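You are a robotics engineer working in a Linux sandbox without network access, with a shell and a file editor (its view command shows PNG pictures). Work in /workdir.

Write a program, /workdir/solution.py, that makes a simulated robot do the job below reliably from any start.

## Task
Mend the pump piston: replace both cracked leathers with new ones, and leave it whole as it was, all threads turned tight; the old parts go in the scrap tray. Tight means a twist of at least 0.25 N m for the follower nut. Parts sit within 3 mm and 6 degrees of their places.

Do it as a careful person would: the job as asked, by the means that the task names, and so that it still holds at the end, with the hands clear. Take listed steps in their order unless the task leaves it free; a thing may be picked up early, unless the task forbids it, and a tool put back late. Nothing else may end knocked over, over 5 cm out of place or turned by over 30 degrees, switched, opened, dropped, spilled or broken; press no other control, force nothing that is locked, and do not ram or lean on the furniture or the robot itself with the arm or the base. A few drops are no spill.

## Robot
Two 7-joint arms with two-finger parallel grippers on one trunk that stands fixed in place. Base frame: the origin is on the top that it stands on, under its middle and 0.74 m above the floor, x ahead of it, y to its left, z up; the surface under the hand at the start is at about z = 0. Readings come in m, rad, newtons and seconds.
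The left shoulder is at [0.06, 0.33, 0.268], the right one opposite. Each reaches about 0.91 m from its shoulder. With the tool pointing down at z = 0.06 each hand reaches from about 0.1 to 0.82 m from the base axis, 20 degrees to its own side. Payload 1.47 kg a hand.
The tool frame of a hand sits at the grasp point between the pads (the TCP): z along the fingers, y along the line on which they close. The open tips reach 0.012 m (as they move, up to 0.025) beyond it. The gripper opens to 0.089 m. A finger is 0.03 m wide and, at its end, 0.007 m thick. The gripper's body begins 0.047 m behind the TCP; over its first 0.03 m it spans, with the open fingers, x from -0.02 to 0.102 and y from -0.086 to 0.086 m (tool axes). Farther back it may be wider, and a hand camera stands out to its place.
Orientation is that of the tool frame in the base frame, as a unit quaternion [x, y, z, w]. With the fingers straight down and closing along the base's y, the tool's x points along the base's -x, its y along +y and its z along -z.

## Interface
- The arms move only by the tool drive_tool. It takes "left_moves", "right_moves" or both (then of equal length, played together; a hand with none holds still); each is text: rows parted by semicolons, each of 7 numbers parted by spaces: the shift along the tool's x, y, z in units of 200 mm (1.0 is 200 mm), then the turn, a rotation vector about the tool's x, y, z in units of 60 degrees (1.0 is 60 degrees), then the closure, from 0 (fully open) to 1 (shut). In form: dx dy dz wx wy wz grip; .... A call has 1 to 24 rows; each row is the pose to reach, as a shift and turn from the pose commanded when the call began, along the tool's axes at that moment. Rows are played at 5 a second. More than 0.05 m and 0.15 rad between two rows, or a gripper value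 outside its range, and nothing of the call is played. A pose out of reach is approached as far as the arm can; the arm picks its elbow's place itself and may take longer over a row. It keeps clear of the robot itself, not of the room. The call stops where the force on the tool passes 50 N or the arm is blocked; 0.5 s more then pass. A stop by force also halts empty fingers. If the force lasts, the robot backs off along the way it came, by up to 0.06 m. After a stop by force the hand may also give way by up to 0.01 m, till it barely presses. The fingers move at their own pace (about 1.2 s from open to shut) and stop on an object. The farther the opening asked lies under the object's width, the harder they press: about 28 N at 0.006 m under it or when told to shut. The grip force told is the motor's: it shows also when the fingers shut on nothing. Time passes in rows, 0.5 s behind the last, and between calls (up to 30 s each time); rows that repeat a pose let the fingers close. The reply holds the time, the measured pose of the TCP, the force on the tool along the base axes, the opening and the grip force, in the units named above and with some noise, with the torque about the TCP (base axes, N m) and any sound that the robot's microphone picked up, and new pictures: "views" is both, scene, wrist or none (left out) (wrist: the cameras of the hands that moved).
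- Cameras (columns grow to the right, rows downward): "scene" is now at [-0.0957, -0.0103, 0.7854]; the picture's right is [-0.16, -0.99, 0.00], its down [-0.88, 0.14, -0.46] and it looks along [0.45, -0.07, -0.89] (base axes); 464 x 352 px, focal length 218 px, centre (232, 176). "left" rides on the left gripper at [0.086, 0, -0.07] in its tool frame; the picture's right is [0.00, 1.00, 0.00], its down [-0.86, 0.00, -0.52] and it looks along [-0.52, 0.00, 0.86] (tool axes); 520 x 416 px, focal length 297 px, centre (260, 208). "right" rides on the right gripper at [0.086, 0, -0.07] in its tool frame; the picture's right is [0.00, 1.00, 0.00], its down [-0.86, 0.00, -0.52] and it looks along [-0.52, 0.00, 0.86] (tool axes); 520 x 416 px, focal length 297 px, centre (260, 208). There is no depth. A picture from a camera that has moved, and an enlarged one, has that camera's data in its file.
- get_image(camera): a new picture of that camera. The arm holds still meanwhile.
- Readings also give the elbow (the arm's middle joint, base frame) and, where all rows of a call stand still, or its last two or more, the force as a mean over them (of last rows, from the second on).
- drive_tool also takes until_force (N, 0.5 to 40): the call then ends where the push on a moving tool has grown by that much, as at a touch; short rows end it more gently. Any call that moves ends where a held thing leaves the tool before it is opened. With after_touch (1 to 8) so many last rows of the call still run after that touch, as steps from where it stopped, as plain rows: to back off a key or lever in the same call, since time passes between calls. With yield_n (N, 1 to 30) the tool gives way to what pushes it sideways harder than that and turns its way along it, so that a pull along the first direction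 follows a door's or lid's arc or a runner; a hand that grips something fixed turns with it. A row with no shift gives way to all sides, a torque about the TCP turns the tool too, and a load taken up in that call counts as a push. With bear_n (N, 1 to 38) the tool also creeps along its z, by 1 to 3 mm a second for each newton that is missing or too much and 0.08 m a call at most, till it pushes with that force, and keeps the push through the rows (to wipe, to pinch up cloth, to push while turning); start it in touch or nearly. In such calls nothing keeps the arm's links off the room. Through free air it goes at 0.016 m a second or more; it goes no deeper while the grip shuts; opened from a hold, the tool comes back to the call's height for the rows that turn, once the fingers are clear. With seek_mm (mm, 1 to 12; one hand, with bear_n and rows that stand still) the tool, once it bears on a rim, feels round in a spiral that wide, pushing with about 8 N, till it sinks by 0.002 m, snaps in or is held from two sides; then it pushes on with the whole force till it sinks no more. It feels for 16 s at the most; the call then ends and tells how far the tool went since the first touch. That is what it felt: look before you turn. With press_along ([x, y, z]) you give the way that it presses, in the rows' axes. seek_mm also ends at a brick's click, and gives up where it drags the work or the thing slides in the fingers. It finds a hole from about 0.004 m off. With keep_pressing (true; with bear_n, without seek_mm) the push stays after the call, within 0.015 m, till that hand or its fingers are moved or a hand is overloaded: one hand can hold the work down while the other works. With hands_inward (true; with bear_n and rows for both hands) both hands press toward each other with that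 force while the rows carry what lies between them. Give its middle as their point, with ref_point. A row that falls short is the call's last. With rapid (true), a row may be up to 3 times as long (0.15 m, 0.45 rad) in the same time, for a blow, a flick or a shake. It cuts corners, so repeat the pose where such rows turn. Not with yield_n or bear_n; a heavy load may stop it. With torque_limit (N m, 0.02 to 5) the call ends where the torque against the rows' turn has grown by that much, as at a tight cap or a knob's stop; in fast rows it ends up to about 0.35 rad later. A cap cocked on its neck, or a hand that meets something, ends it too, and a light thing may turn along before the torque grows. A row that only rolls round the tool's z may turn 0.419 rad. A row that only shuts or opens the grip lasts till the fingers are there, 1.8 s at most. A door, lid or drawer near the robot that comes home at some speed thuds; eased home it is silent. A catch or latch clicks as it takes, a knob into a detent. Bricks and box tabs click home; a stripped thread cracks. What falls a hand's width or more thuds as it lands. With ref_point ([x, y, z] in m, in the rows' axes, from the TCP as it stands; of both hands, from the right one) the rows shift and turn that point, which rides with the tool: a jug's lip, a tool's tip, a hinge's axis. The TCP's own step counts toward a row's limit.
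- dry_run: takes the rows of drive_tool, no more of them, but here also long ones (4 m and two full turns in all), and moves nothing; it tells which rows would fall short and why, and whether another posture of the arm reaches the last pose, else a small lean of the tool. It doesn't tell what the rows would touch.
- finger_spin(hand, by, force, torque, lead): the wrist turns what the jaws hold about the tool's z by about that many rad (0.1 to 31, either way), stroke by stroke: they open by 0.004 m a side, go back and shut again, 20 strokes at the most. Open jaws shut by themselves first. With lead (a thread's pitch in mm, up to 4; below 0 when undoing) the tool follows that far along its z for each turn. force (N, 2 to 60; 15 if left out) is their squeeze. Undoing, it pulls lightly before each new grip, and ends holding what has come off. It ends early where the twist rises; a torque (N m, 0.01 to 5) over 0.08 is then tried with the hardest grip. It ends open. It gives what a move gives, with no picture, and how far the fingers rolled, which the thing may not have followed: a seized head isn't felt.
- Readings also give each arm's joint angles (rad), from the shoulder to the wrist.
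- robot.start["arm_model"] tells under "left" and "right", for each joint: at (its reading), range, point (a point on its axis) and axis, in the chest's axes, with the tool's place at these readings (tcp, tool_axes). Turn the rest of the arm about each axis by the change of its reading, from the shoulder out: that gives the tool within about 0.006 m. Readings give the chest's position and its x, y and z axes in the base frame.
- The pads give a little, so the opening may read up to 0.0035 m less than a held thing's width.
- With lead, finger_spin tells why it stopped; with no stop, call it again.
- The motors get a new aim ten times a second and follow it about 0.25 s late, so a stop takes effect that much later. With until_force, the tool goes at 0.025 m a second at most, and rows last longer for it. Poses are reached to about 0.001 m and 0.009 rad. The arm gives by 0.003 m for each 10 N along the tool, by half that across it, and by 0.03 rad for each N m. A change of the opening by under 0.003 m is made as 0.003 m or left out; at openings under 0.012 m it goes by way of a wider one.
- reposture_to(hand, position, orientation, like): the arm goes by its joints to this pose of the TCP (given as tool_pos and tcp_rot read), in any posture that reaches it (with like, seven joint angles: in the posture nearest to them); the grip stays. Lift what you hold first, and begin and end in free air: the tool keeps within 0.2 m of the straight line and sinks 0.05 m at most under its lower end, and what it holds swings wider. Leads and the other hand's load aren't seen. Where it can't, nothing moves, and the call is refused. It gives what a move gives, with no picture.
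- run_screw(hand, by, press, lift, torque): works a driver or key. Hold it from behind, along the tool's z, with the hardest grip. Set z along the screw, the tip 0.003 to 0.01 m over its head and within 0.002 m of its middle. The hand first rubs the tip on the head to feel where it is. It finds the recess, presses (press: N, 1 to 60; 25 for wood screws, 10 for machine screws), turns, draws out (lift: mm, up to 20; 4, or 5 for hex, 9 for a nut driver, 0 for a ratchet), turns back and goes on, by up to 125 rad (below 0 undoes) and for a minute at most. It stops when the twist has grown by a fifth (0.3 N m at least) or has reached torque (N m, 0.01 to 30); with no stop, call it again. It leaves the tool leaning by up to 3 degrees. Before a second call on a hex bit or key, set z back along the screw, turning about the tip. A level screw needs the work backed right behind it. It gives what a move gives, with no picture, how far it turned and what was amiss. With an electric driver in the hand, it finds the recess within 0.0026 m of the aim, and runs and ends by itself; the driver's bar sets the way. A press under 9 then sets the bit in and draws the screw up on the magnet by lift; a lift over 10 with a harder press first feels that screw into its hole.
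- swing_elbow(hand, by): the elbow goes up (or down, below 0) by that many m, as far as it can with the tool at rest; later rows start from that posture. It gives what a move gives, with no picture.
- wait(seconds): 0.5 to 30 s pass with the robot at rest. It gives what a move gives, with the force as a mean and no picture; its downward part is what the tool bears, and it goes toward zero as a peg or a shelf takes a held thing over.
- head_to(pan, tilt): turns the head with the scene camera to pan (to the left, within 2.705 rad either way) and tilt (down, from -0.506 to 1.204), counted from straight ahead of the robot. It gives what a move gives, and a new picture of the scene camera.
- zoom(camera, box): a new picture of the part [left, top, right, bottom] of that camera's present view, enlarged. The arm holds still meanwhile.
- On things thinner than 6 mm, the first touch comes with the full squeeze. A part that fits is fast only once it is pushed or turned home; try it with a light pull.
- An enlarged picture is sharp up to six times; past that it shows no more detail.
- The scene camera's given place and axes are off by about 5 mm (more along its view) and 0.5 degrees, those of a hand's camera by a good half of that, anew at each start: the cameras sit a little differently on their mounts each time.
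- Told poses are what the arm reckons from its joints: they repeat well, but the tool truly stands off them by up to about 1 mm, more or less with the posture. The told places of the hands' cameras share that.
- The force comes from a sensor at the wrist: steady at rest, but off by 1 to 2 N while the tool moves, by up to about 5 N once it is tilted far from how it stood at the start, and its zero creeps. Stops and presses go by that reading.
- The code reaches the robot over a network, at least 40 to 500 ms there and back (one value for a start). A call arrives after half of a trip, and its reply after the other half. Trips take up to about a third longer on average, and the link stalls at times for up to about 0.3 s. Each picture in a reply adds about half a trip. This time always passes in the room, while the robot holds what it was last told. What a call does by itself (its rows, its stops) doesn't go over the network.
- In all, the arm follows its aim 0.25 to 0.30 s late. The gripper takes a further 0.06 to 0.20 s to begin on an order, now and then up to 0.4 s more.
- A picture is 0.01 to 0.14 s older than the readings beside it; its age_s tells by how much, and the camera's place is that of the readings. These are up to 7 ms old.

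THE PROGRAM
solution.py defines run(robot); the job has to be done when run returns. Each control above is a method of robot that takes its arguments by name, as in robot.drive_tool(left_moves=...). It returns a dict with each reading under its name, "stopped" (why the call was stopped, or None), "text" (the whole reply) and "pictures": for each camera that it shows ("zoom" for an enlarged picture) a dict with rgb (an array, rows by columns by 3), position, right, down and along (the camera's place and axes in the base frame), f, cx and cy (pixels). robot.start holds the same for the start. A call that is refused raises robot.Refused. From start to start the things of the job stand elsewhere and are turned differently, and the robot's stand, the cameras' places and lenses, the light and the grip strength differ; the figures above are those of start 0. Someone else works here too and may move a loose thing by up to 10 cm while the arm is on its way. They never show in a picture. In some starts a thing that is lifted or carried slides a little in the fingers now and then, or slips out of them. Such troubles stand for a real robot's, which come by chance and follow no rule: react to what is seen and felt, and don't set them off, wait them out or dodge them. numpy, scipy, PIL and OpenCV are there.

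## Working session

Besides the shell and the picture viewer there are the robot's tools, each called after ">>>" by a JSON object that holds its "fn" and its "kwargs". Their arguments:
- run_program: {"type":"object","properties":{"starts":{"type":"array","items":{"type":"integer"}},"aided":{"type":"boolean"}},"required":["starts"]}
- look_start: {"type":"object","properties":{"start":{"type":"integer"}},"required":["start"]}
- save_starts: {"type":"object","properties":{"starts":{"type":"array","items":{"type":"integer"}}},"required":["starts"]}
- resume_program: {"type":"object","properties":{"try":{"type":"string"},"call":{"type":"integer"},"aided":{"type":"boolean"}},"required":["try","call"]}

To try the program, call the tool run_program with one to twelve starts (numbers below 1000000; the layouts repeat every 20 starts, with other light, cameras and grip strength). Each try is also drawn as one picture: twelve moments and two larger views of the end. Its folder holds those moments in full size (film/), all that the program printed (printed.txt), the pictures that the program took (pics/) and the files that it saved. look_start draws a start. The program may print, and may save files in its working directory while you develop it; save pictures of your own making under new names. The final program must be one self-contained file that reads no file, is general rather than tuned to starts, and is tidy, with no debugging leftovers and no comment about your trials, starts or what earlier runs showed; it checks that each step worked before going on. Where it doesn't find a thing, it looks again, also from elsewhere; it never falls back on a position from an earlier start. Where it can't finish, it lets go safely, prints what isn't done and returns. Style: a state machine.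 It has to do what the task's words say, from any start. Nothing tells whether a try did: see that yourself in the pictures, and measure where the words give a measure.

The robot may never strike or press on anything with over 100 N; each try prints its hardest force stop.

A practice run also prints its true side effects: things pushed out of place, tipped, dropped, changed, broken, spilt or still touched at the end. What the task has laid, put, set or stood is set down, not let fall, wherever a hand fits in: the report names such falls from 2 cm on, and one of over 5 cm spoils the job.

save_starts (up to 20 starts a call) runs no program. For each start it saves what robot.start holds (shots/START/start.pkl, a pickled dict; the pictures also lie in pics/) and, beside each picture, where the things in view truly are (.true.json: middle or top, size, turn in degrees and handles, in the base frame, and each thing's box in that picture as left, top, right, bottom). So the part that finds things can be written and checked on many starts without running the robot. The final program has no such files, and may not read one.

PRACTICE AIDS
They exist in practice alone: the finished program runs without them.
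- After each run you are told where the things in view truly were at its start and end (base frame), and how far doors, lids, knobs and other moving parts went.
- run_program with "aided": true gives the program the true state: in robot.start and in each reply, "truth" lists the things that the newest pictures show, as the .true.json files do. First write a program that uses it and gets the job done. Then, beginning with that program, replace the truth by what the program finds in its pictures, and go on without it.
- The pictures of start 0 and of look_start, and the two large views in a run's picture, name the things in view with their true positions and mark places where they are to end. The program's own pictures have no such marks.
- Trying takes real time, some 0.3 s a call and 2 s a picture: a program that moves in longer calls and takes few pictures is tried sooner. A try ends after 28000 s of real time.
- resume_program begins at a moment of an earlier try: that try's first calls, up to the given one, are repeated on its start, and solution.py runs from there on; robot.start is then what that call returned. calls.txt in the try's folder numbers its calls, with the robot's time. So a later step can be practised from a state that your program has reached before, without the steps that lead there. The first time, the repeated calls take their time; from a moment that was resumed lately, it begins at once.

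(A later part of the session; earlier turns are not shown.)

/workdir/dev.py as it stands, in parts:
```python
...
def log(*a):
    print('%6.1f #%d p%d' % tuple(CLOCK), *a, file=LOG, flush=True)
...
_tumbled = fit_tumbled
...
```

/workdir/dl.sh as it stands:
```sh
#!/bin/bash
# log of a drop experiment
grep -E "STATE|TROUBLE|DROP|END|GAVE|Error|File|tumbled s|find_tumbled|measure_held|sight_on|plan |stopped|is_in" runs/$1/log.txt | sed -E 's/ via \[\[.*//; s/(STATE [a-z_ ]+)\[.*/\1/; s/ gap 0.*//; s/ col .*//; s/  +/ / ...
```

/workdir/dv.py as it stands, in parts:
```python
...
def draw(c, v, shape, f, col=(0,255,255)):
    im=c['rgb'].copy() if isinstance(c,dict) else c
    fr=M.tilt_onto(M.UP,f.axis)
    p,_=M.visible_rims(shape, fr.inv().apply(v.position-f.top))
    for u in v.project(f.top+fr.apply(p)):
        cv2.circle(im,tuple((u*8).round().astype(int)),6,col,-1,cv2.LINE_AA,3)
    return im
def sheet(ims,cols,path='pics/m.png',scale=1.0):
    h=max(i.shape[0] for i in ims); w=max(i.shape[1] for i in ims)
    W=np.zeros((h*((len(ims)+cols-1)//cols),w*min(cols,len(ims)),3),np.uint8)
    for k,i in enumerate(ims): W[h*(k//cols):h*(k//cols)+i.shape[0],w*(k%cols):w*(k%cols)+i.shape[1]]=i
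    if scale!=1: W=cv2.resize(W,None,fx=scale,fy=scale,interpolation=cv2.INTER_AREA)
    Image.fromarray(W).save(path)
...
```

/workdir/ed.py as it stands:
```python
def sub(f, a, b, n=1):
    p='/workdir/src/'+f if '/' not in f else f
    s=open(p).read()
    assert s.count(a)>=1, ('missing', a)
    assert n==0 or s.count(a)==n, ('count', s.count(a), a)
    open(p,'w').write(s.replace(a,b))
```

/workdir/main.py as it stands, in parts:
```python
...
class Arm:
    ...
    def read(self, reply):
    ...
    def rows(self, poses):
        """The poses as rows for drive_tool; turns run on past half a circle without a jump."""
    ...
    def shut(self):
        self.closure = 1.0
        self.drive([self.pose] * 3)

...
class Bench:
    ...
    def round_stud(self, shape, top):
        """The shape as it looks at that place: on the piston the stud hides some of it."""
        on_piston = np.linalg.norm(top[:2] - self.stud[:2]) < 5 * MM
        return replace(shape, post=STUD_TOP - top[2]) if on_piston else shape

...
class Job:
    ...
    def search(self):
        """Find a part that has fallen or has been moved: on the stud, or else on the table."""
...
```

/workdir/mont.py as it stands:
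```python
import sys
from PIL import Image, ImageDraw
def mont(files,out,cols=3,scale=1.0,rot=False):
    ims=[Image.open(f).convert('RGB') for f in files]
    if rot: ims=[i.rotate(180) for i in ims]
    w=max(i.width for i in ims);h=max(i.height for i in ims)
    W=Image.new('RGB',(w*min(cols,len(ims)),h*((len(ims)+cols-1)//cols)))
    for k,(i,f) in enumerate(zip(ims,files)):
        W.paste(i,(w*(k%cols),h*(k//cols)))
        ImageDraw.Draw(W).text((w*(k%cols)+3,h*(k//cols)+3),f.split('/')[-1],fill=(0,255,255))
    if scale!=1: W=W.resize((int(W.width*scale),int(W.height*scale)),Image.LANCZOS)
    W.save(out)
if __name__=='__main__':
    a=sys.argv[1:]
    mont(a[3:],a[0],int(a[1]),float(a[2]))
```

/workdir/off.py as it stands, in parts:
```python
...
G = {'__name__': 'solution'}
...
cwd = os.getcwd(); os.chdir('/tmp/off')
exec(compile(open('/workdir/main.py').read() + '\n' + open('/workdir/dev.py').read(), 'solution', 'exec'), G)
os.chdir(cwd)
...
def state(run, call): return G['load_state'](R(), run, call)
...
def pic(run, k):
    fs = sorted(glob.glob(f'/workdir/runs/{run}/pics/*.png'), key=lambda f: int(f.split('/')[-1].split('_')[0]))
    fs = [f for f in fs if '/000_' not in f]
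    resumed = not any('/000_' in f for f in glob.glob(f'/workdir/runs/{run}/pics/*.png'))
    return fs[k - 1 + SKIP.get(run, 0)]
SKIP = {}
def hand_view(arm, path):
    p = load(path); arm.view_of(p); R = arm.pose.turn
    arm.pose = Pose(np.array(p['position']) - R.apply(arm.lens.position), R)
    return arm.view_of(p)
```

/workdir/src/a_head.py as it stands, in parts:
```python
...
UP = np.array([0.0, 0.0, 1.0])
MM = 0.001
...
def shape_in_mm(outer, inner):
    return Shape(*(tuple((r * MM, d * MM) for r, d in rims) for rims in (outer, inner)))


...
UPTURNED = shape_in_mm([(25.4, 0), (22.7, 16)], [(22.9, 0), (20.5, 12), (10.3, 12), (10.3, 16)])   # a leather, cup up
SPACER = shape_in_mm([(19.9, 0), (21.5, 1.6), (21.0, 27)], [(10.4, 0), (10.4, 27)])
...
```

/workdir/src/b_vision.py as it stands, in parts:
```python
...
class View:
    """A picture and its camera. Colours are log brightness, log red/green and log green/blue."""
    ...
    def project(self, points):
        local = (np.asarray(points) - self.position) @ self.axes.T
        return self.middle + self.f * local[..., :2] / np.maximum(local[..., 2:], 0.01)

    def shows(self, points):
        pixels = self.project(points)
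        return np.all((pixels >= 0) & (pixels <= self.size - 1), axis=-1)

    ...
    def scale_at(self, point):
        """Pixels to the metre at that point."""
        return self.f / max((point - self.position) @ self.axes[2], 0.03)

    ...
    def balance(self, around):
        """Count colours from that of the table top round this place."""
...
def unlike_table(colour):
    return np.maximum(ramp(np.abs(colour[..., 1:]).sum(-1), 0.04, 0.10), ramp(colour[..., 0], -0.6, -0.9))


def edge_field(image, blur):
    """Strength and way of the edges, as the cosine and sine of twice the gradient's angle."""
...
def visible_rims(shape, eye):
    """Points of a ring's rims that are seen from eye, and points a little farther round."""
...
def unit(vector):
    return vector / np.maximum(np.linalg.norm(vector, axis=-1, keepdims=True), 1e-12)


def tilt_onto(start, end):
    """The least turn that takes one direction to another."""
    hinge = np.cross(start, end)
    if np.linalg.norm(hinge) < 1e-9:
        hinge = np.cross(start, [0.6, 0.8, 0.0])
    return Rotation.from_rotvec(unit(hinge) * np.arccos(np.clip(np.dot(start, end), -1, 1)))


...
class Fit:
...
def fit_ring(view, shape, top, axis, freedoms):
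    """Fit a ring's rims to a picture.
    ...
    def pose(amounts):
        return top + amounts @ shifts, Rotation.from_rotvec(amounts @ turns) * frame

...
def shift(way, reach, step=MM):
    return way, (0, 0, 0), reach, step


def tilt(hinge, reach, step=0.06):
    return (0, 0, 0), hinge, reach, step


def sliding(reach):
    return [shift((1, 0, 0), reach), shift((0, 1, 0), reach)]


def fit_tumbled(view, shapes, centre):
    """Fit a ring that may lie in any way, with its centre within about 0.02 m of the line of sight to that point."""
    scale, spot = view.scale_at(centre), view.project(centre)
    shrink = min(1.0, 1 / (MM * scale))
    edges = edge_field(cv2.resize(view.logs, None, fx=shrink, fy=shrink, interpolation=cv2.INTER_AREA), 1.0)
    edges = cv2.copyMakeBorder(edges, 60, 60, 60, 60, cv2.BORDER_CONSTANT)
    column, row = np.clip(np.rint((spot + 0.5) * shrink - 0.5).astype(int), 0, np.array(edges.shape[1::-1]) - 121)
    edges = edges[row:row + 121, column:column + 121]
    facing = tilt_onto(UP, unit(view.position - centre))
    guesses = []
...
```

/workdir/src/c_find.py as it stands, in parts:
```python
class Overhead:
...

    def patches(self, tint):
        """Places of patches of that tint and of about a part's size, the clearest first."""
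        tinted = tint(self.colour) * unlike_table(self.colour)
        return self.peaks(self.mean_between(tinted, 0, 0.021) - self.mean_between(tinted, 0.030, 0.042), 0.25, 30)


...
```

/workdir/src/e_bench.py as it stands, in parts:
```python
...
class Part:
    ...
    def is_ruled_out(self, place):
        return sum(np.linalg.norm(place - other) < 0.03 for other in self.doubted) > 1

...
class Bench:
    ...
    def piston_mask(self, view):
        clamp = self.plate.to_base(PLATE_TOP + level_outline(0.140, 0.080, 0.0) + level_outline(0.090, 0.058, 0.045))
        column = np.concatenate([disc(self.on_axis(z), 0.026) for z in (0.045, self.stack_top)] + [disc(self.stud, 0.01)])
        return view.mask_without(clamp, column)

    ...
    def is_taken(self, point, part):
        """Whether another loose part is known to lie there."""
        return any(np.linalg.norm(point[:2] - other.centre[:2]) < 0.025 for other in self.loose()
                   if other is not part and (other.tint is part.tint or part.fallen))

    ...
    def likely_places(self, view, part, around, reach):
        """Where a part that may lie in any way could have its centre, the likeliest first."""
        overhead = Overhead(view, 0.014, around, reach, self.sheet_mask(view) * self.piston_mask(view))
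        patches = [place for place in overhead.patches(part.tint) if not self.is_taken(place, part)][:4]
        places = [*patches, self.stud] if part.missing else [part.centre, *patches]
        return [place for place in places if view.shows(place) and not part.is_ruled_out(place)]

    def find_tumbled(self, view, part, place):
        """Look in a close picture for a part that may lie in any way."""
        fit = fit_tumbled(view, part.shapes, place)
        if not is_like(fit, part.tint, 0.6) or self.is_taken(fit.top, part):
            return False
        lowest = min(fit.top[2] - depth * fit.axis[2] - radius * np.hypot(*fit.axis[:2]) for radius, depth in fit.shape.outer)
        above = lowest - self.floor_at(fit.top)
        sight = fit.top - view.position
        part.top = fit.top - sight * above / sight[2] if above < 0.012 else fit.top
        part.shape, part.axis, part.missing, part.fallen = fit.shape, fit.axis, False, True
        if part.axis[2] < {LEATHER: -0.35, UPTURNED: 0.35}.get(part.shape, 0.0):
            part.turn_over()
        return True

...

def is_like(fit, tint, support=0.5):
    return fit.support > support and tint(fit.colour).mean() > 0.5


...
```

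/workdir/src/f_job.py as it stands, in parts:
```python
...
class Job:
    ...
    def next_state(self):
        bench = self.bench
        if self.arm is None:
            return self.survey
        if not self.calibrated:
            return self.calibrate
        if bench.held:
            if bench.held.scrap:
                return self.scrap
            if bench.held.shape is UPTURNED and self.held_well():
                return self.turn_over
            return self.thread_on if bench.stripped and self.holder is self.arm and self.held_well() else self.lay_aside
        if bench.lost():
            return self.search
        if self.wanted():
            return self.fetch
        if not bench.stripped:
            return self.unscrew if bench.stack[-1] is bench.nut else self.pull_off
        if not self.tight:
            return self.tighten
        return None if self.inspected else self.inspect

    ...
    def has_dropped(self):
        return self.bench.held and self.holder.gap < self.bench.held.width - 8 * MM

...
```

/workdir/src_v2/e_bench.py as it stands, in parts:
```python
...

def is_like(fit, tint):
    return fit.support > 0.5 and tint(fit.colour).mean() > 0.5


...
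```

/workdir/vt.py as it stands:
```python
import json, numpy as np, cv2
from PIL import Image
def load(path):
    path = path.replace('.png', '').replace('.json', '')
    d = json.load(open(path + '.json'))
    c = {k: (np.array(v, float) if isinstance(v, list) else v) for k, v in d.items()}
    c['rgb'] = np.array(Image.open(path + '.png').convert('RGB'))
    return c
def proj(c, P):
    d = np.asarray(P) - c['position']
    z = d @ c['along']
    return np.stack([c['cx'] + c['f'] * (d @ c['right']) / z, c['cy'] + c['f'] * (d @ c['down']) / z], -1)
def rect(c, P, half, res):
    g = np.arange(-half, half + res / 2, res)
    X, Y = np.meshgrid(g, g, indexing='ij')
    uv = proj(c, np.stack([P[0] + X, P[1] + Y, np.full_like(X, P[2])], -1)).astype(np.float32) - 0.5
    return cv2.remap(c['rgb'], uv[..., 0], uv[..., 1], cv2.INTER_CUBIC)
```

```bash
cd /workdir && ./dl.sh 029_start17 | grep -v -E "plan None|tumbled s|STATE recover" | head -120
```

```text
#167 p0 DROP lower new leather plate 0.0 0.013 0.21 0 [0.1933 0.09 0.21 ]
#173 p0 STATE search lower new leather 
#177 p1 sight_on_piston False [0.1928 0.0909 0.016 ]
#183 p3 find_tumbled True at [0.2911 0.0078 0.014 ] [0.2924 0.0068 0.0082] axis [-0. 0.01 1. ] 
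#183 p3 STATE fetch lower new leather 
#184 p3 plan right yaw -105 lean 0.0
#188 p5 find_tumbled True at [0.2924 0.0068 0.0082] [0.292 0.0083 0.0083] axis [0.01 0.01 1. ] 
#192 p7 find_tumbled True at [0.292 0.0083 0.0083] [0.2923 0.0091 0.0083] axis [0.01 0.01 1. ] 
#196 p8 measure_held [0.5594 0.0509 9.8244] tilt 0.2 base [0.2923 0.0092 0.056 ]
#196 p8 DROP lower new leather plate 0.0 0.15 0.04 1.1 [0.3303 0.09 0.04 ]
#205 p8 STATE search lower new leather 
#211 p10 find_tumbled True at [0.3354 0.0614 0.014 ] [0.3383 0.0612 0.0177] axis [0.45 0.1 0.88] UPTURNED
#211 p10 STATE fetch lower new leather 
#212 p10 plan right yaw 15 lean 0.35
#216 p12 find_tumbled True at [0.3383 0.0612 0.0177] [0.3394 0.0636 0.0175] axis [0.45 0.09 0.89] UPTURNED
#220 p14 find_tumbled True at [0.3394 0.0636 0.0175] [0.3386 0.0631 0.0176] axis [0.45 0.09 0.89] UPTURNED
#226 p15 measure_held [ 1.5921 0.278 12.6855] tilt -6.8 base [0.3408 0.0638 0.0664]
#226 p15 STATE turn_over lower new leather 
#231 p16 measure_held [ 1.2166 0.4009 13.1133] tilt -6.5 base [ 0.3004 -0.0071 0.4217]
#247 p17 measure_held [-2.8452 2.1927 5.7151] tilt 1.8 base [0.2991 0.0711 0.4241]
#247 p17 STATE lay_aside lower new leather 
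#248 p17 plan left yaw -90 lean 0.0
#253 p19 TROUBLE the lower new leather is not seen in the fingers ['lay_aside', 'set_down', 'measure_held']
#254 p19 drive_tool stopped in row 1 (left hand): the held thing left the tool
#256 p19 STATE lay_aside lower new leather 
#257 p19 plan left yaw -90 lean 0.0
#259 p20 plan left yaw -90 lean 0.0
#260 p20 TROUBLE the lower new leather has left the fingers ['lay_aside', 'follow', 'check_hold']
#261 p20 STATE search lower new leather 
#273 p22 find_tumbled True at [0.2881 0.2034 0.014 ] [0.291 0.2041 0.0082] axis [-0.01 0. 1. ] 
#273 p22 STATE fetch lower new leather 
#276 p22 plan right yaw -90 lean 0.0
#280 p24 find_tumbled True at [0.291 0.2041 0.0082] [0.2911 0.2054 0.0083] axis [-0.01 0.01 1. ] 
#284 p26 find_tumbled True at [0.2911 0.2054 0.0083] [0.2911 0.206 0.0082] axis [0. 0.01 1. ] 
#289 p27 measure_held [ 0.3275 0.0544 10.2555] tilt 0.0 base [0.2915 0.2059 0.0557]
#289 p27 DROP lower new leather plate 0.004 0 0.21 0 [0.1803 0.086 0.21 ]
#295 p27 STATE search lower new leather 
#302 p28 sight_on_piston False [0.1795 0.0859 0.016 ]
#308 p30 find_tumbled True at [ 0.2024 -0.0221 0.014 ] [ 0.1992 -0.0201 0.0101] axis [-0.01 0.09 1. ] UPTURNED
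#308 p30 STATE fetch lower new leather 
#309 p30 plan right yaw 105 lean 0.0
#314 p32 find_tumbled True at [ 0.1992 -0.0201 0.0101] [ 0.1992 -0.0186 0.0083] axis [ 0. -0.01 1. ] UPTURNED
#318 p34 find_tumbled True at [ 0.1992 -0.0186 0.0083] [ 0.1992 -0.0199 0.0083] axis [ 0. -0.01 1. ] UPTURNED
#326 p35 measure_held [-1.0455 0.0472 10.601 ] tilt 0.7 base [ 0.1994 -0.0193 0.0551]
#326 p35 STATE turn_over lower new leather 
#331 p36 measure_held [-0.909 0.0851 10.629 ] tilt 0.5 base [ 0.3006 -0.0096 0.4191]
#351 p37 measure_held [-2.725 2.1713 7.2866] tilt 0.3 base [0.2987 0.069 0.412 ]
#351 p37 STATE lay_aside lower new leather 
#352 p37 plan left yaw -90 lean 0.0
#357 p39 measure_held [-2.6505 2.1575 7.2279] tilt 0.3 base [0.293 0.2036 0.0615]
#359 p39 drive_tool stopped in row 4 (left hand): TOUCH
#362 p40 STATE fetch lower new leather 
#369 p40 plan right yaw -90 lean 0.0
#379 p44 measure_held [0.3216 0.0601 9.5255] tilt 0.3 base [0.2924 0.2061 0.0563]
#379 p44 STATE thread_on lower new leather 
#384 p45 measure_held [0.2384 0.0654 9.522 ] tilt 0.5 base [0.1791 0.0903 0.1753]
#391 p46 measure_held [0.3155 0.0605 9.5619] tilt 0.4 base [0.1794 0.0907 0.104 ]
#394 p47 sight_on_piston True [0.1803 0.09 0.1029]
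#394 p47 STATE fetch spacer 
#398 p47 plan right yaw -90 lean 0.0
#410 p51 measure_held [-0.9264 0.045 2.6229] tilt 0.2 base [ 0.3361 -0.0649 0.067 ]
#410 p51 DROP spacer plate 0 0.045 0.21 0 [0.2253 0.09 0.21 ]
#418 p51 STATE search spacer 
#422 p52 sight_on_piston False [0.2259 0.0907 0.027 ]
#428 p54 find_tumbled False at [-0.0668 0.4001 0.014 ] 
#429 p55 find_tumbled False at [0.2422 0.0611 0.014 ] 
#430 p56 find_tumbled False at [-0.1508 0.0191 0.014 ] 
#431 p57 find_tumbled False at [-0.0473 0.3941 0.014 ] 
#432 p58 find_tumbled False at [0.1803 0.09 0.147 ] 
#437 p60 find_tumbled False at [-0.0237 0.1283 0.014 ] 
#438 p61 find_tumbled False at [-0.1947 0.2213 0.014 ] 
#439 p62 find_tumbled False at [-0.1962 0.1463 0.014 ] 
#440 p63 find_tumbled False at [ 0.3978 -0.0712 0.014 ] 
#441 p64 find_tumbled False at [0.1803 0.09 0.147 ] 
#447 p67 find_tumbled False at [ 0.0399 -0.3034 0.014 ] 
#448 p68 find_tumbled False at [ 0.0849 -0.0094 0.014 ] 
#449 p69 find_tumbled False at [ 0.0594 -0.3019 0.014 ] 
#450 p70 find_tumbled False at [0.2574 0.0581 0.014 ] 
#451 p71 find_tumbled False at [0.1803 0.09 0.147 ] 
#453 p73 find_tumbled False at [ 0.085 -0.0109 0.014 ] 
#454 p74 find_tumbled False at [0.262 0.0596 0.014 ] 
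#455 p75 find_tumbled False at [-0.023 0.5171 0.014 ] 
#456 p76 find_tumbled False at [0.0325 0.5381 0.014 ] 
#457 p77 find_tumbled False at [0.1803 0.09 0.147 ] 
#459 p79 find_tumbled False at [ 0.0847 -0.0094 0.014 ] 
#460 p80 find_tumbled False at [ 0.1027 -0.3769 0.014 ] 
#461 p81 find_tumbled False at [ 0.5362 -0.5719 0.014 ] 
#462 p82 find_tumbled False at [0.2572 0.0581 0.014 ] 
#463 p83 find_tumbled False at [0.1803 0.09 0.147 ] 
#466 p86 find_tumbled False at [ 0.641 -0.3392 0.014 ] 
#467 p87 find_tumbled False at [ 0.575 -0.3242 0.014 ] 
#468 p88 find_tumbled False at [0.3305 0.2608 0.014 ] 
#469 p89 find_tumbled False at [0.3305 0.0883 0.014 ] 
#471 p91 find_tumbled False at [0.6412 0.6025 0.014 ] 
#472 p92 find_tumbled False at [0.3277 0.259 0.014 ] 
#473 p93 find_tumbled False at [0.6397 0.583 0.014 ] 
#474 p94 find_tumbled False at [0.3277 0.3505 0.014 ] 
#476 p96 find_tumbled False at [ 0.6408 -0.5343 0.014 ] 
#477 p97 find_tumbled False at [0.3393 0.0777 0.014 ] 
#478 p98 find_tumbled False at [ 0.5553 -0.5913 0.014 ] 
#479 p99 find_tumbled False at [ 0.5058 -0.5673 0.014 ] 
#482 p102 find_tumbled False at [0.347 1.1949 0.014 ] 
#483 p103 find_tumbled False at [0.158 0.8769 0.014 ] 
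#484 p104 find_tumbled False at [0.1625 0.7404 0.014 ] 
#485 p105 find_tumbled False at [0.3275 1.1844 0.014 ] 
#487 p107 find_tumbled False at [0.596 1.1936 0.014 ] 
#488 p108 find_tumbled False at [0.5765 0.9371 0.014 ] 
#489 p109 find_tumbled False at [0.4685 1.4021 0.014 ] 
#490 p110 find_tumbled False at [0.5165 1.3646 0.014 ] 
#492 p112 find_tumbled False at [0.1626 0.8756 0.014 ] 
#493 p113 find_tumbled False at [0.0291 0.3206 0.014 ] 
#494 p114 find_tumbled False at [0.1281 0.3641 0.014 ] 
#495 p115 find_tumbled False at [0.1596 0.7451 0.014 ] 
#498 p118 find_tumbled True at [0.4529 1.134 0.014 ] [0.4436 1.1425 0.0244] axis [ 0.81 -0. 0.58] 
#498 p118 STATE fetch spacer
#533 p118 TROUBLE no hand reaches the spacer ['fetch']
#533 p118 STATE regroup spacer 
#536 p118 STATE search spacer 
#556 p120 find_tumbled False at [0.661 0.7882 0.014 ] 
#557 p121 find_tumbled False at [0.2305 0.7912 0.014 ] 
```

```bash
cd /workdir && cat > pv.py <<'E'
"""pv.py cols scale RUN skip p# ... -> pics/m.png"""
import sys, glob
from mont import mont
cols, scale, run, skip = int(sys.argv[1]), float(sys.argv[2]), sys.argv[3], int(sys.argv[4])
fs = sorted(glob.glob(f'/workdir/runs/{run}/pics/*.png'), key=lambda f: int(f.split('/')[-1].split('_')[0]))
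fs = [f for f in fs if '/000_' not in f]
mont([fs[int(k) - 1 + skip] for k in sys.argv[5:]], 'pics/m.png', cols, scale)
E
python3 pv.py 3 0.8 029_start17 1 19 53 55 65 70 118; grep -E "#429|#450|#454" runs/029_start17/log.txt | cut -c1-150
```

```text
 843.5 #429 p55       tumbled s0.43 [ 0.2191  0.0669 -0.0033] [-1.    0.02  0.04]  col [-1.23  0.25  0.18] 1.5s
 843.5 #429 p55    find_tumbled False at [0.2422 0.0611 0.014 ] 
 874.6 #450 p70       tumbled s0.53 [0.2499 0.0667 0.0029] [-0.94  0.34 -0.  ]  col [-0.41  0.02 -0.03] 1.5s
 874.6 #450 p70    find_tumbled False at [0.2574 0.0581 0.014 ] 
 874.6 #454 p74       tumbled s0.46 [0.2356 0.0759 0.0495] [-0.91  0.13 -0.39]  col [-0.46  0.05 -0.  ] 1.3s
 874.6 #454 p74    find_tumbled False at [0.262  0.0596 0.014 ] 
```

View /workdir/pics/m.png

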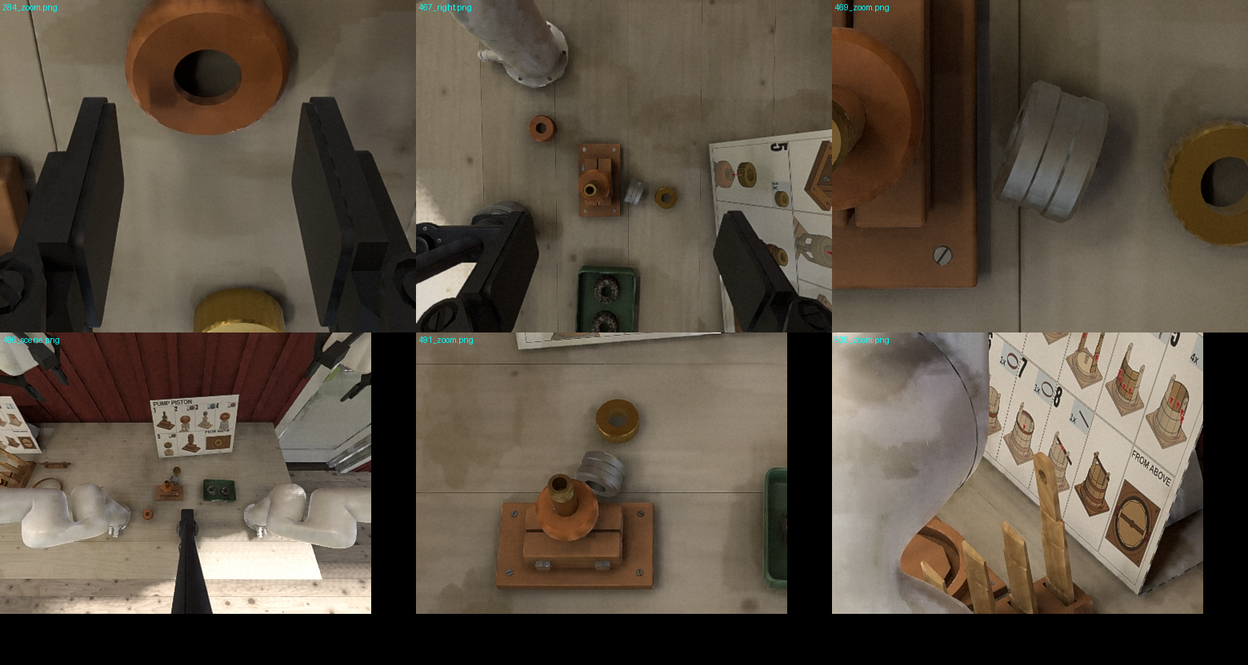

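```bash
cd /workdir && cat dv.py | head -30; python3 - <<'E'
from off import *
from PIL import Image
SKIP['029_start17']=1
job=state('026_start17',167); arm=job.arm
v=hand_view(arm,pic('029_start17',55)); p=load(pic('029_start17',55))
c=np.array([0.245,0.069,0.0215])
im=cv2.resize(p['rgb'],None,fx=2,fy=2,interpolation=cv2.INTER_CUBIC)
best=None
for a in np.radians(np.arange(-30,-10,3)):
  for s in (1,-1):
    ax=s*np.array([np.cos(a),np.sin(a),0]); top=c+ax*0.0135
    h=tilt_onto(UP,ax).as_matrix().T[:2]
    f=G['_fit'](v,SPACER,top,ax,[*(shift(w,3*MM) for w in v.axes[:2]),*(tilt(k,0.06) for k in h)])
    print(round(np.degrees(a)),s,round(f.support,2),f.top,f.axis)
    if best is None or f.support>best.support: best=f
t=tilt_onto(UP,best.axis); pts=v.project(best.top+t.apply(visible_rims(SPACER,t.inv().apply(v.position-best.top))[0]))
for q in pts: cv2.circle(im,tuple(np.rint(q*2+0.5).astype(int)),1,(255,0,0),-1)
Image.fromarray(im[100:700,250:850]).save('pics/m.png')
E
```

```text
import json, glob, numpy as np, cv2
from PIL import Image
from vt import load
import main as M
np.set_printoptions(precision=4,suppress=True,linewidth=200)
def draw(c, v, shape, f, col=(0,255,255)):
    im=c['rgb'].copy() if isinstance(c,dict) else c
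    fr=M.tilt_onto(M.UP,f.axis)
    p,_=M.visible_rims(shape, fr.inv().apply(v.position-f.top))
    for u in v.project(f.top+fr.apply(p)):
        cv2.circle(im,tuple((u*8).round().astype(int)),6,col,-1,cv2.LINE_AA,3)
    return im
def sheet(ims,cols,path='pics/m.png',scale=1.0):
    h=max(i.shape[0] for i in ims); w=max(i.shape[1] for i in ims)
    W=np.zeros((h*((len(ims)+cols-1)//cols),w*min(cols,len(ims)),3),np.uint8)
    for k,i in enumerate(ims): W[h*(k//cols):h*(k//cols)+i.shape[0],w*(k%cols):w*(k%cols)+i.shape[1]]=i
    if scale!=1: W=cv2.resize(W,None,fx=scale,fy=scale,interpolation=cv2.INTER_AREA)
    Image.fromarray(W).save(path)
def label(im,t):
    cv2.putText(im,t,(4,16),cv2.FONT_HERSHEY_SIMPLEX,0.5,(0,0,0),3); cv2.putText(im,t,(4,16),cv2.FONT_HERSHEY_SIMPLEX,0.5,(255,255,0),1); return im
-30 1 0.23 [0.2579 0.0607 0.0216] [ 0.8855 -0.4513  0.1106]
-30 -1 0.23 [0.2321 0.0757 0.0215] [-0.9111  0.4106 -0.0369]
-27 1 0.27 [0.2578 0.061  0.0216] [ 0.8976 -0.4208  0.1312]
-27 -1 0.37 [0.2304 0.0721 0.0216] [-0.9372  0.3435 -0.0605]
-24 1 0.28 [0.2581 0.0607 0.0216] [ 0.914  -0.3964  0.087 ]
-24 -1 0.36 [0.2303 0.0719 0.0216] [-0.9333  0.3534 -0.0632]
-21 1 0.42 [0.2595 0.063  0.0216] [ 0.9377 -0.3235  0.1263]
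-21 -1 0.42 [0.2304 0.0717 0.0216] [-0.9412  0.3321 -0.062 ]
-18 1 0.28 [0.2585 0.0616 0.0216] [ 0.9602 -0.2704  0.0693]
-18 -1 0.38 [0.2332 0.073  0.0215] [-0.9384  0.3379 -0.0729]
-15 1 0.28 [0.2588 0.0631 0.0216] [ 0.9562 -0.285   0.0668]
-15 -1 0.37 [0.2334 0.0737 0.0215] [-0.9408  0.3312 -0.0716]
-12 1 0.28 [0.2594 0.065  0.0216] [ 0.9579 -0.2802  0.0628]
-12 -1 0.25 [0.2324 0.0707 0.0216] [-0.9663  0.2497 -0.0623]
```

View /workdir/pics/m.png

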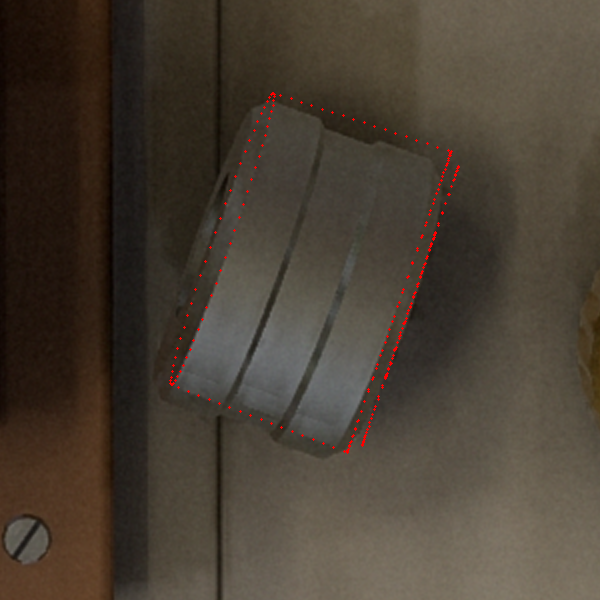

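```bash
cd /workdir && cat > t10.py <<'E'
from off import *
import re
FULL=shape_in_mm([(19.9,0),(21.5,1.6),(21.5,9),(21.5,18),(21.5,25.4)],[(10.4,0),(10.4,27)])
FULL2=shape_in_mm([(19.9,0),(21.5,1.6),(21.5,9),(21.5,18),(21.0,27)],[(10.4,0),(10.4,27)])
for run in sorted(glob.glob('runs/026*')+glob.glob('runs/024*'))[:12]:
    run=run[5:]; L=open(f'runs/{run}/log.txt').read().split('\n'); st=''; call=None; rows=[]
    for l in L:
        if 'STATE' in l: st=l.split('STATE')[1].split('[')[0]; call=int(l.split()[1][1:])
        m=re.search(r'measure_held.*base \[(.*?)\]',l) or re.search(r'find_level spacer True \[(.*?)\]',l) or re.search(r'sight_on_piston True \[(.*?)\]',l)
        if m and 'spacer' in st: rows.append((call,int(l.split()[2][1:]),np.array(m.group(1).split(),float),l.split()[3]))
    job=state(run,rows[0][0]); arm=job.arm; out=[]
    for call,k,top,kind in rows:
        v=hand_view(arm,pic(run,k)); x,y,z=arm.pose.turn.as_matrix().T
        fr=[shift(x,3*MM),shift(y,MM),shift(z,2.6*MM,1.3*MM),tilt(y,0.06)] if kind=='measure_held' else sliding(3*MM) if kind=='find_level' else [*sliding(MM),shift(UP,3*MM)]
        fs=[G['_fit'](v,job.bench.round_stud(s,top),top,UP,fr) for s in (SPACER,FULL,FULL2)]
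        out.append([f.support for f in fs]+[1000*np.linalg.norm(f.top-fs[0].top) for f in fs[1:]])
    o=np.array(out); print(run,len(o),'mean',o.mean(0).round(2),'min',o[:,:3].min(0).round(2),'max d',o[:,3:].max(0).round(2))
E
python3 t10.py
```

```text
024_start41 4 mean [0.68 0.69 0.66 0.77 0.85] min [0.65 0.66 0.64] max d [0.99 1.42]
024_start42 4 mean [0.67 0.69 0.66 0.79 0.97] min [0.63 0.65 0.63] max d [1.04 1.24]
024_start43 4 mean [0.66 0.68 0.64 0.89 1.04] min [0.59 0.62 0.57] max d [0.94 1.25]
024_start44 4 mean [0.68 0.69 0.66 0.78 0.89] min [0.65 0.64 0.62] max d [1.03 1.24]
024_start45 4 mean [0.66 0.68 0.64 0.97 1.16] min [0.64 0.63 0.62] max d [1.2  1.49]
024_start49 4 mean [0.69 0.69 0.67 0.85 0.95] min [0.66 0.67 0.64] max d [1.12 1.28]
024_start56 4 mean [0.64 0.65 0.6  0.89 1.1 ] min [0.6  0.59 0.56] max d [1.21 1.49]
024_start97 4 mean [0.68 0.7  0.67 0.85 1.04] min [0.66 0.67 0.65] max d [0.95 1.15]
026_start16 9 mean [0.69 0.66 0.65 0.67 0.66] min [0.64 0.63 0.59] max d [2.68 2.88]
026_start17 9 mean [0.66 0.65 0.63 0.51 0.59] min [0.63 0.59 0.6 ] max d [1.07 1.22]
026_start18 9 mean [0.69 0.69 0.67 0.55 0.62] min [0.64 0.65 0.65] max d [1.1  1.25]
026_start6 12 mean [0.67 0.69 0.67 0.51 0.58] min [0.58 0.59 0.57] max d [1.28 1.44]
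```

```bash
cd /workdir && cat > t11.py <<'E'
from off import *
from PIL import Image
import dv
SKIP['029_start17']=1
job=state('026_start17',167); arm=job.arm
FULL=shape_in_mm([(19.9,0),(21.5,1.6),(21.5,9),(21.5,18),(21.5,25.4),(19.9,27)],[(10.4,0),(10.4,27)])
MID=shape_in_mm([(21,0),(21.5,9),(21.5,18),(21,27)],[(10.4,0),(10.4,27)])
ims=[]
for k,place in ((55,[0.2422,0.0611,0.014]),(70,[0.2574,0.0581,0.014]),(74,[0.262,0.0596,0.014])):
    p=load(pic('029_start17',k))
    v=hand_view(arm,pic('029_start17',k)) if k==55 else View(p)
    for sh in (FULL,MID):
        f=G['_tumbled'](v,(sh,),np.array(place)); print(k,round(f.support,2),f.top,f.axis)
        ims.append(dv.draw(p,v,sh,f))
dv.sheet(ims,3,scale=0.8)
E
python3 t11.py
```

```text
55 0.32 [0.2254 0.0484 0.0131] [-0.9123  0.39   -0.125 ]
55 0.43 [0.2147 0.0852 0.0158] [-1.     -0.003   0.0084]
70 0.54 [0.2454 0.0657 0.0133] [-0.9374  0.3482 -0.007 ]
70 0.5 [ 0.254   0.0676 -0.0063] [-0.943   0.3322 -0.0215]
74 0.54 [0.2434 0.0653 0.0178] [-0.9349  0.3549 -0.0111]
74 0.47 [0.2422 0.0651 0.0204] [-0.9343  0.3545 -0.0377]
```

View /workdir/pics/m.png

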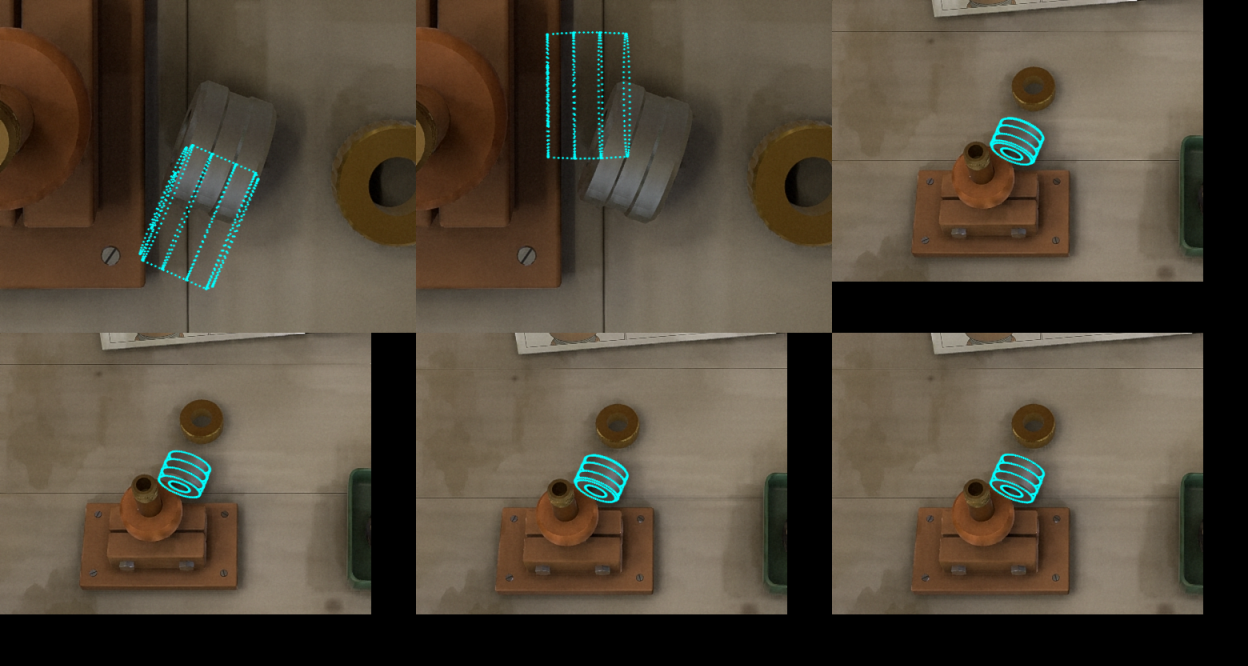

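```bash
cd /workdir && python3 - <<'E'
s=open('src/b_vision.py').read()
i=s.index('def fit_tumbled')
s=s[:i]+'''def outline_pattern(pixels, size):
    """Weights that give how much higher an image is inside the outline of these pixels than just outside it."""
    inside = cv2.fillConvexPoly(np.zeros(size, np.float32), cv2.convexHull(np.rint(pixels).astype(np.int32)), 1)
    around = cv2.dilate(inside, np.ones((11, 11))) - inside
    return inside / max(inside.sum(), 1) - around / max(around.sum(), 1)


def fit_tumbled(view, shapes, centre, tinted):
    """Fit a ring that may lie in any way, with its centre within about 0.02 m of the line of sight to that point.

    tinted is an image of how like the ring each pixel is. The fit's support counts how well the ring stands out in it.
    """
    scale, spot = view.scale_at(centre), view.project(centre)
    shrink = min(1.0, 1 / (MM * scale))
    logs, tinted = (cv2.resize(image.astype(np.float32), None, fx=shrink, fy=shrink, interpolation=cv2.INTER_AREA)
                    for image in (view.logs, tinted))
    signs = cv2.getRectSubPix(np.dstack([edge_field(logs, 1.0), 0.5 * tinted]), (121, 121), tuple((spot + 0.5) * shrink - 0.5))
    facing = tilt_onto(UP, unit(view.position - centre))

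    def drawn(shape, top, axis):
        turn = tilt_onto(UP, axis)
        rims = visible_rims(shape, turn.inv().apply(view.position - top))
        return ((view.project(top + turn.apply(rim)) - spot) * shrink for rim in rims)

    guesses = []
    for shape, k in itertools.product(shapes, range(400)):
        slope, bearing = np.arccos(1 - (k + 0.5) / 400), 2.39996 * k        # an even spread over half a sphere
        axis = facing.apply([np.sin(slope) * np.cos(bearing), np.sin(slope) * np.sin(bearing), np.cos(slope)])
        top = centre + shape.height / 2 * axis
        points, onward = drawn(shape, top, axis)
        twice = 2 * np.arctan2(*(onward - points).T[::-1])
        pattern = np.dstack([np.zeros((77, 77, 2), np.float32), outline_pattern(points + 38, (77, 77))])
        column, row = np.clip(np.rint(points).astype(int) + 38, 0, 76).T
        np.add.at(pattern, (row, column), -np.stack([np.cos(twice), np.sin(twice), 0 * twice], -1) / len(points))
        _, score, _, best = cv2.minMaxLoc(cv2.matchTemplate(signs, pattern, cv2.TM_CCORR))
        guesses.append((score, shape, top + (np.array(best) - 22) / (shrink * scale) @ view.axes[:2], axis))
    fits = []
    for _, shape, top, axis in sorted(guesses, key=lambda guess: -guess[0]):
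        if len(fits) < 5 and all(fit.shape is not shape or fit.axis @ axis < 0.96 for fit in fits):
            hinges = tilt_onto(UP, axis).as_matrix().T[:2]
            depth = 0.02 * np.linalg.norm(top - view.position)
            fit = fit_ring(view, shape, top, axis, [*(shift(way, MM) for way in view.axes[:2]),
                                                    shift(unit(top - view.position), 2 * depth, depth),
                                                    *(tilt(hinge, 0.06) for hinge in hinges)])
            points, _ = drawn(shape, fit.top, fit.axis)
            fit.support += float((outline_pattern(points + 60, (121, 121)) * signs[..., 2]).sum())
            fits.append(fit)
    return max(fits, key=lambda fit: fit.support)
'''
open('src/b_vision.py','w').write(s)
from ed import sub
sub('c_find.py','''    def patches(self, tint):
        """Places of patches of that tint and of about a part's size, the clearest first."""
        tinted = tint(self.colour) * unlike_table(self.colour)
''','''    def patches(self, tint):
        """Places of patches of that tint and of about a part's size, the clearest first."""
        tinted = tint(self.colour) * unlike_table(self.colour)
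''')
sub('e_bench.py','''        patches = [place for place in overhead.patches(part.tint) if not self.is_taken(place, part)][:4]
        places = [*patches, self.stud] if part.missing else [part.centre, *patches]
        return [place for place in places if view.shows(place) and not part.is_ruled_out(place)]
''','''        places = [place for place in [part.centre] * (not part.missing) + overhead.patches(part.tint)
                  if 0 < place[0] and np.linalg.norm(place) < 0.95 and view.shows(place)]
        return [place for place in places if not self.is_taken(place, part) and not part.is_ruled_out(place)][:4]
''')
sub('e_bench.py','''        fit = fit_tumbled(view, part.shapes, place)
        if not is_like(fit, part.tint, 0.6) or self.is_taken(fit.top, part):''','''        tinted = part.tint(view.colour) * unlike_table(view.colour) * self.piston_mask(view)
        fit = fit_tumbled(view, part.shapes, place, tinted)
        if fit.support < 0.72 or self.is_taken(fit.top, part):''')
sub('e_bench.py','''def is_like(fit, tint, support=0.5):
    return fit.support > support and''','''def is_like(fit, tint):
    return fit.support > 0.5 and''')
sub('/workdir/dev.py','''def fit_tumbled(view, shapes, centre):
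    t = time.time(); f = _tumbled(view, shapes, centre)''','''def fit_tumbled(view, shapes, centre, tinted):
    t = time.time(); f = _tumbled(view, shapes, centre, tinted)''')
sub('f_job.py','''        bench = self.bench
        if self.has_dropped():
            bench.lose''','''        bench = self.bench
        if bench.held:
            self.holder.shut()
        if self.has_dropped():
            bench.lose''')
E
python3 build.py; cat > t12.py <<'E'
"""re-run every find_tumbled of a logged run offline"""
from off import *
import re, sys, dv
def redo(run, skip, job, lo=0, hi=999, show=()):
    SKIP[run]=skip; L=open(f'runs/{run}/log.txt').read().split('\n'); b=job.bench; ims=[]; name=None; table=None
    for l in L:
        m=re.search(r'DROP ([a-z ]+?) (plate|tray)',l) or re.search(r'STATE (?:fetch|search) ([a-z ]+?) \[',l)
        if m: name=m.group(1)
        m=re.search(r'p(\d+) +find_tumbled (\w+) at \[(.*?)\]',l)
        if not m: continue
        k=int(m.group(1)); place=np.array(m.group(3).split(),float)
        if not lo<=k<=hi or place[2]>0.1 or place[0]<0 or np.linalg.norm(place)>0.95: continue
        part=next(p for p in b.parts if p.name==name); p=load(pic(run,k)); head=p['position'][2]>0.7
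        j=k
        while 'zoom' in pic(run,j): j-=1
        table=View(load(pic(run,j))).balance(place).table
        v=View(p) if head else hand_view(job.arm,pic(run,k)); v.colour-=table
        tinted=part.tint(v.colour)*unlike_table(v.colour)*b.piston_mask(v)
        f=G['_tumbled'](v,part.shapes,place,tinted)
        print(k,name[:7],m.group(2),'head' if head else 'hand','%.2f'%f.support,f.top.round(3),f.axis.round(2),'UP'*(f.shape is UPTURNED))
        if k in show: ims+=[dv.draw(p,v,f.shape,f),np.dstack([tinted*255]*3).astype(np.uint8)]
    if ims: dv.sheet(ims,4,scale=0.6)
if __name__=='__main__':
    redo('029_start17',1,state('026_start17',167),0,118,(55,70,10,82))
E
python3 t12.py
```

```text
3 lower n True hand 1.19 [0.292 0.006 0.014] [-0.    0.01  1.  ] 
5 lower n True hand 1.19 [0.291 0.008 0.014] [0.01 0.01 1.  ] 
7 lower n True hand 1.17 [0.291 0.009 0.015] [0.01 0.01 1.  ] 
10 lower n True hand 1.09 [0.341 0.061 0.022] [0.46 0.1  0.88] UP
12 lower n True hand 1.09 [0.343 0.064 0.023] [0.45 0.09 0.89] UP
14 lower n True hand 1.13 [0.343 0.064 0.024] [0.45 0.09 0.89] UP
22 lower n True hand 1.00 [0.29  0.205 0.026] [-0.02  0.07  1.  ] 
24 lower n True hand 1.07 [0.29  0.205 0.014] [-0.01  0.01  1.  ] 
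26 lower n True hand 1.14 [0.29  0.205 0.015] [-0.    0.01  1.  ] 
30 lower n True hand 1.23 [ 0.199 -0.023  0.013] [0.   0.01 1.  ] UP
32 lower n True hand 1.24 [ 0.198 -0.017  0.014] [ 0.   -0.01  1.  ] UP
34 lower n True hand 1.18 [ 0.199 -0.018  0.015] [ 0.   -0.01  1.  ] UP
55 spacer False hand 0.58 [ 0.218  0.064 -0.015] [-1.   -0.03  0.01] 
63 spacer False hand 0.42 [ 0.42  -0.052  0.031] [ 0.7  -0.34  0.63] 
67 spacer False head 0.54 [ 0.032 -0.295 -0.002] [ 0.64 -0.68  0.36] 
68 spacer False head 0.73 [ 0.112 -0.018 -0.011] [ 0.97 -0.    0.25] 
69 spacer False head 0.55 [ 0.055 -0.328 -0.123] [-0.47  0.79 -0.39] 
70 spacer False head 0.71 [0.25  0.067 0.003] [-0.94  0.33 -0.  ] 
73 spacer False head 0.71 [ 0.112 -0.018 -0.01 ] [ 0.97 -0.    0.25] 
74 spacer False head 0.71 [0.249 0.066 0.004] [-0.94  0.35 -0.  ] 
76 spacer False head 0.52 [0.065 0.524 0.004] [ 0.71 -0.66 -0.25] 
79 spacer False head 0.75 [ 0.112 -0.018 -0.013] [0.97 0.   0.25] 
80 spacer False head 0.35 [ 0.083 -0.402 -0.013] [-0.43 -0.84  0.33] 
81 spacer False head 0.34 [ 0.553 -0.573  0.022] [ 0.66  0.75 -0.  ] 
82 spacer False head 0.74 [ 0.253  0.067 -0.004] [-0.93  0.36  0.  ] 
86 spacer False head 0.70 [ 0.739 -0.404 -0.065] [0.72 0.01 0.69] 
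87 spacer False head 0.46 [ 0.676 -0.341 -0.085] [ 0.22  0.96 -0.18] 
88 spacer False head 0.15 [ 0.329  0.25  -0.012] [ 0.12 -0.97 -0.2 ] 
89 spacer False head 0.35 [ 0.357  0.068 -0.033] [-0.77 -0.44 -0.47] 
91 spacer False head 0.66 [ 0.675  0.607 -0.002] [ 0.72 -0.    0.7 ] 
92 spacer False head 0.14 [ 0.324  0.25  -0.015] [ 0.14 -0.96 -0.23] 
93 spacer False head 0.68 [ 0.715  0.641 -0.043] [0.72 0.   0.7 ] 
94 spacer False head 0.17 [ 0.37   0.363 -0.027] [0.86 0.03 0.5 ] 
96 spacer False head 0.65 [ 0.653 -0.513  0.023] [0.72 0.01 0.7 ] 
97 spacer False head 0.49 [0.308 0.046 0.03 ] [-0.58 -0.47  0.66] 
98 spacer False head 0.41 [ 0.582 -0.581 -0.023] [ 0.    0.81 -0.58] 
99 spacer False head 0.62 [ 0.569 -0.59  -0.037] [-0.03  0.81 -0.59] 
103 spacer False head 0.35 [0.151 0.873 0.009] [-0.94 -0.02 -0.33] 
104 spacer False head 0.45 [0.138 0.71  0.023] [-0.12 -0.73 -0.68] 
112 spacer False head 0.32 [ 0.181  0.963 -0.075] [-0.95  0.02 -0.32] 
113 spacer False head 0.70 [ 0.024  0.309 -0.029] [-0.82 -0.49 -0.3 ] 
114 spacer False head 0.60 [ 0.155  0.354 -0.018] [ 0.75 -0.66  0.01] 
115 spacer False head 0.44 [ 0.158  0.749 -0.023] [-0.08 -0.74 -0.67] 
```

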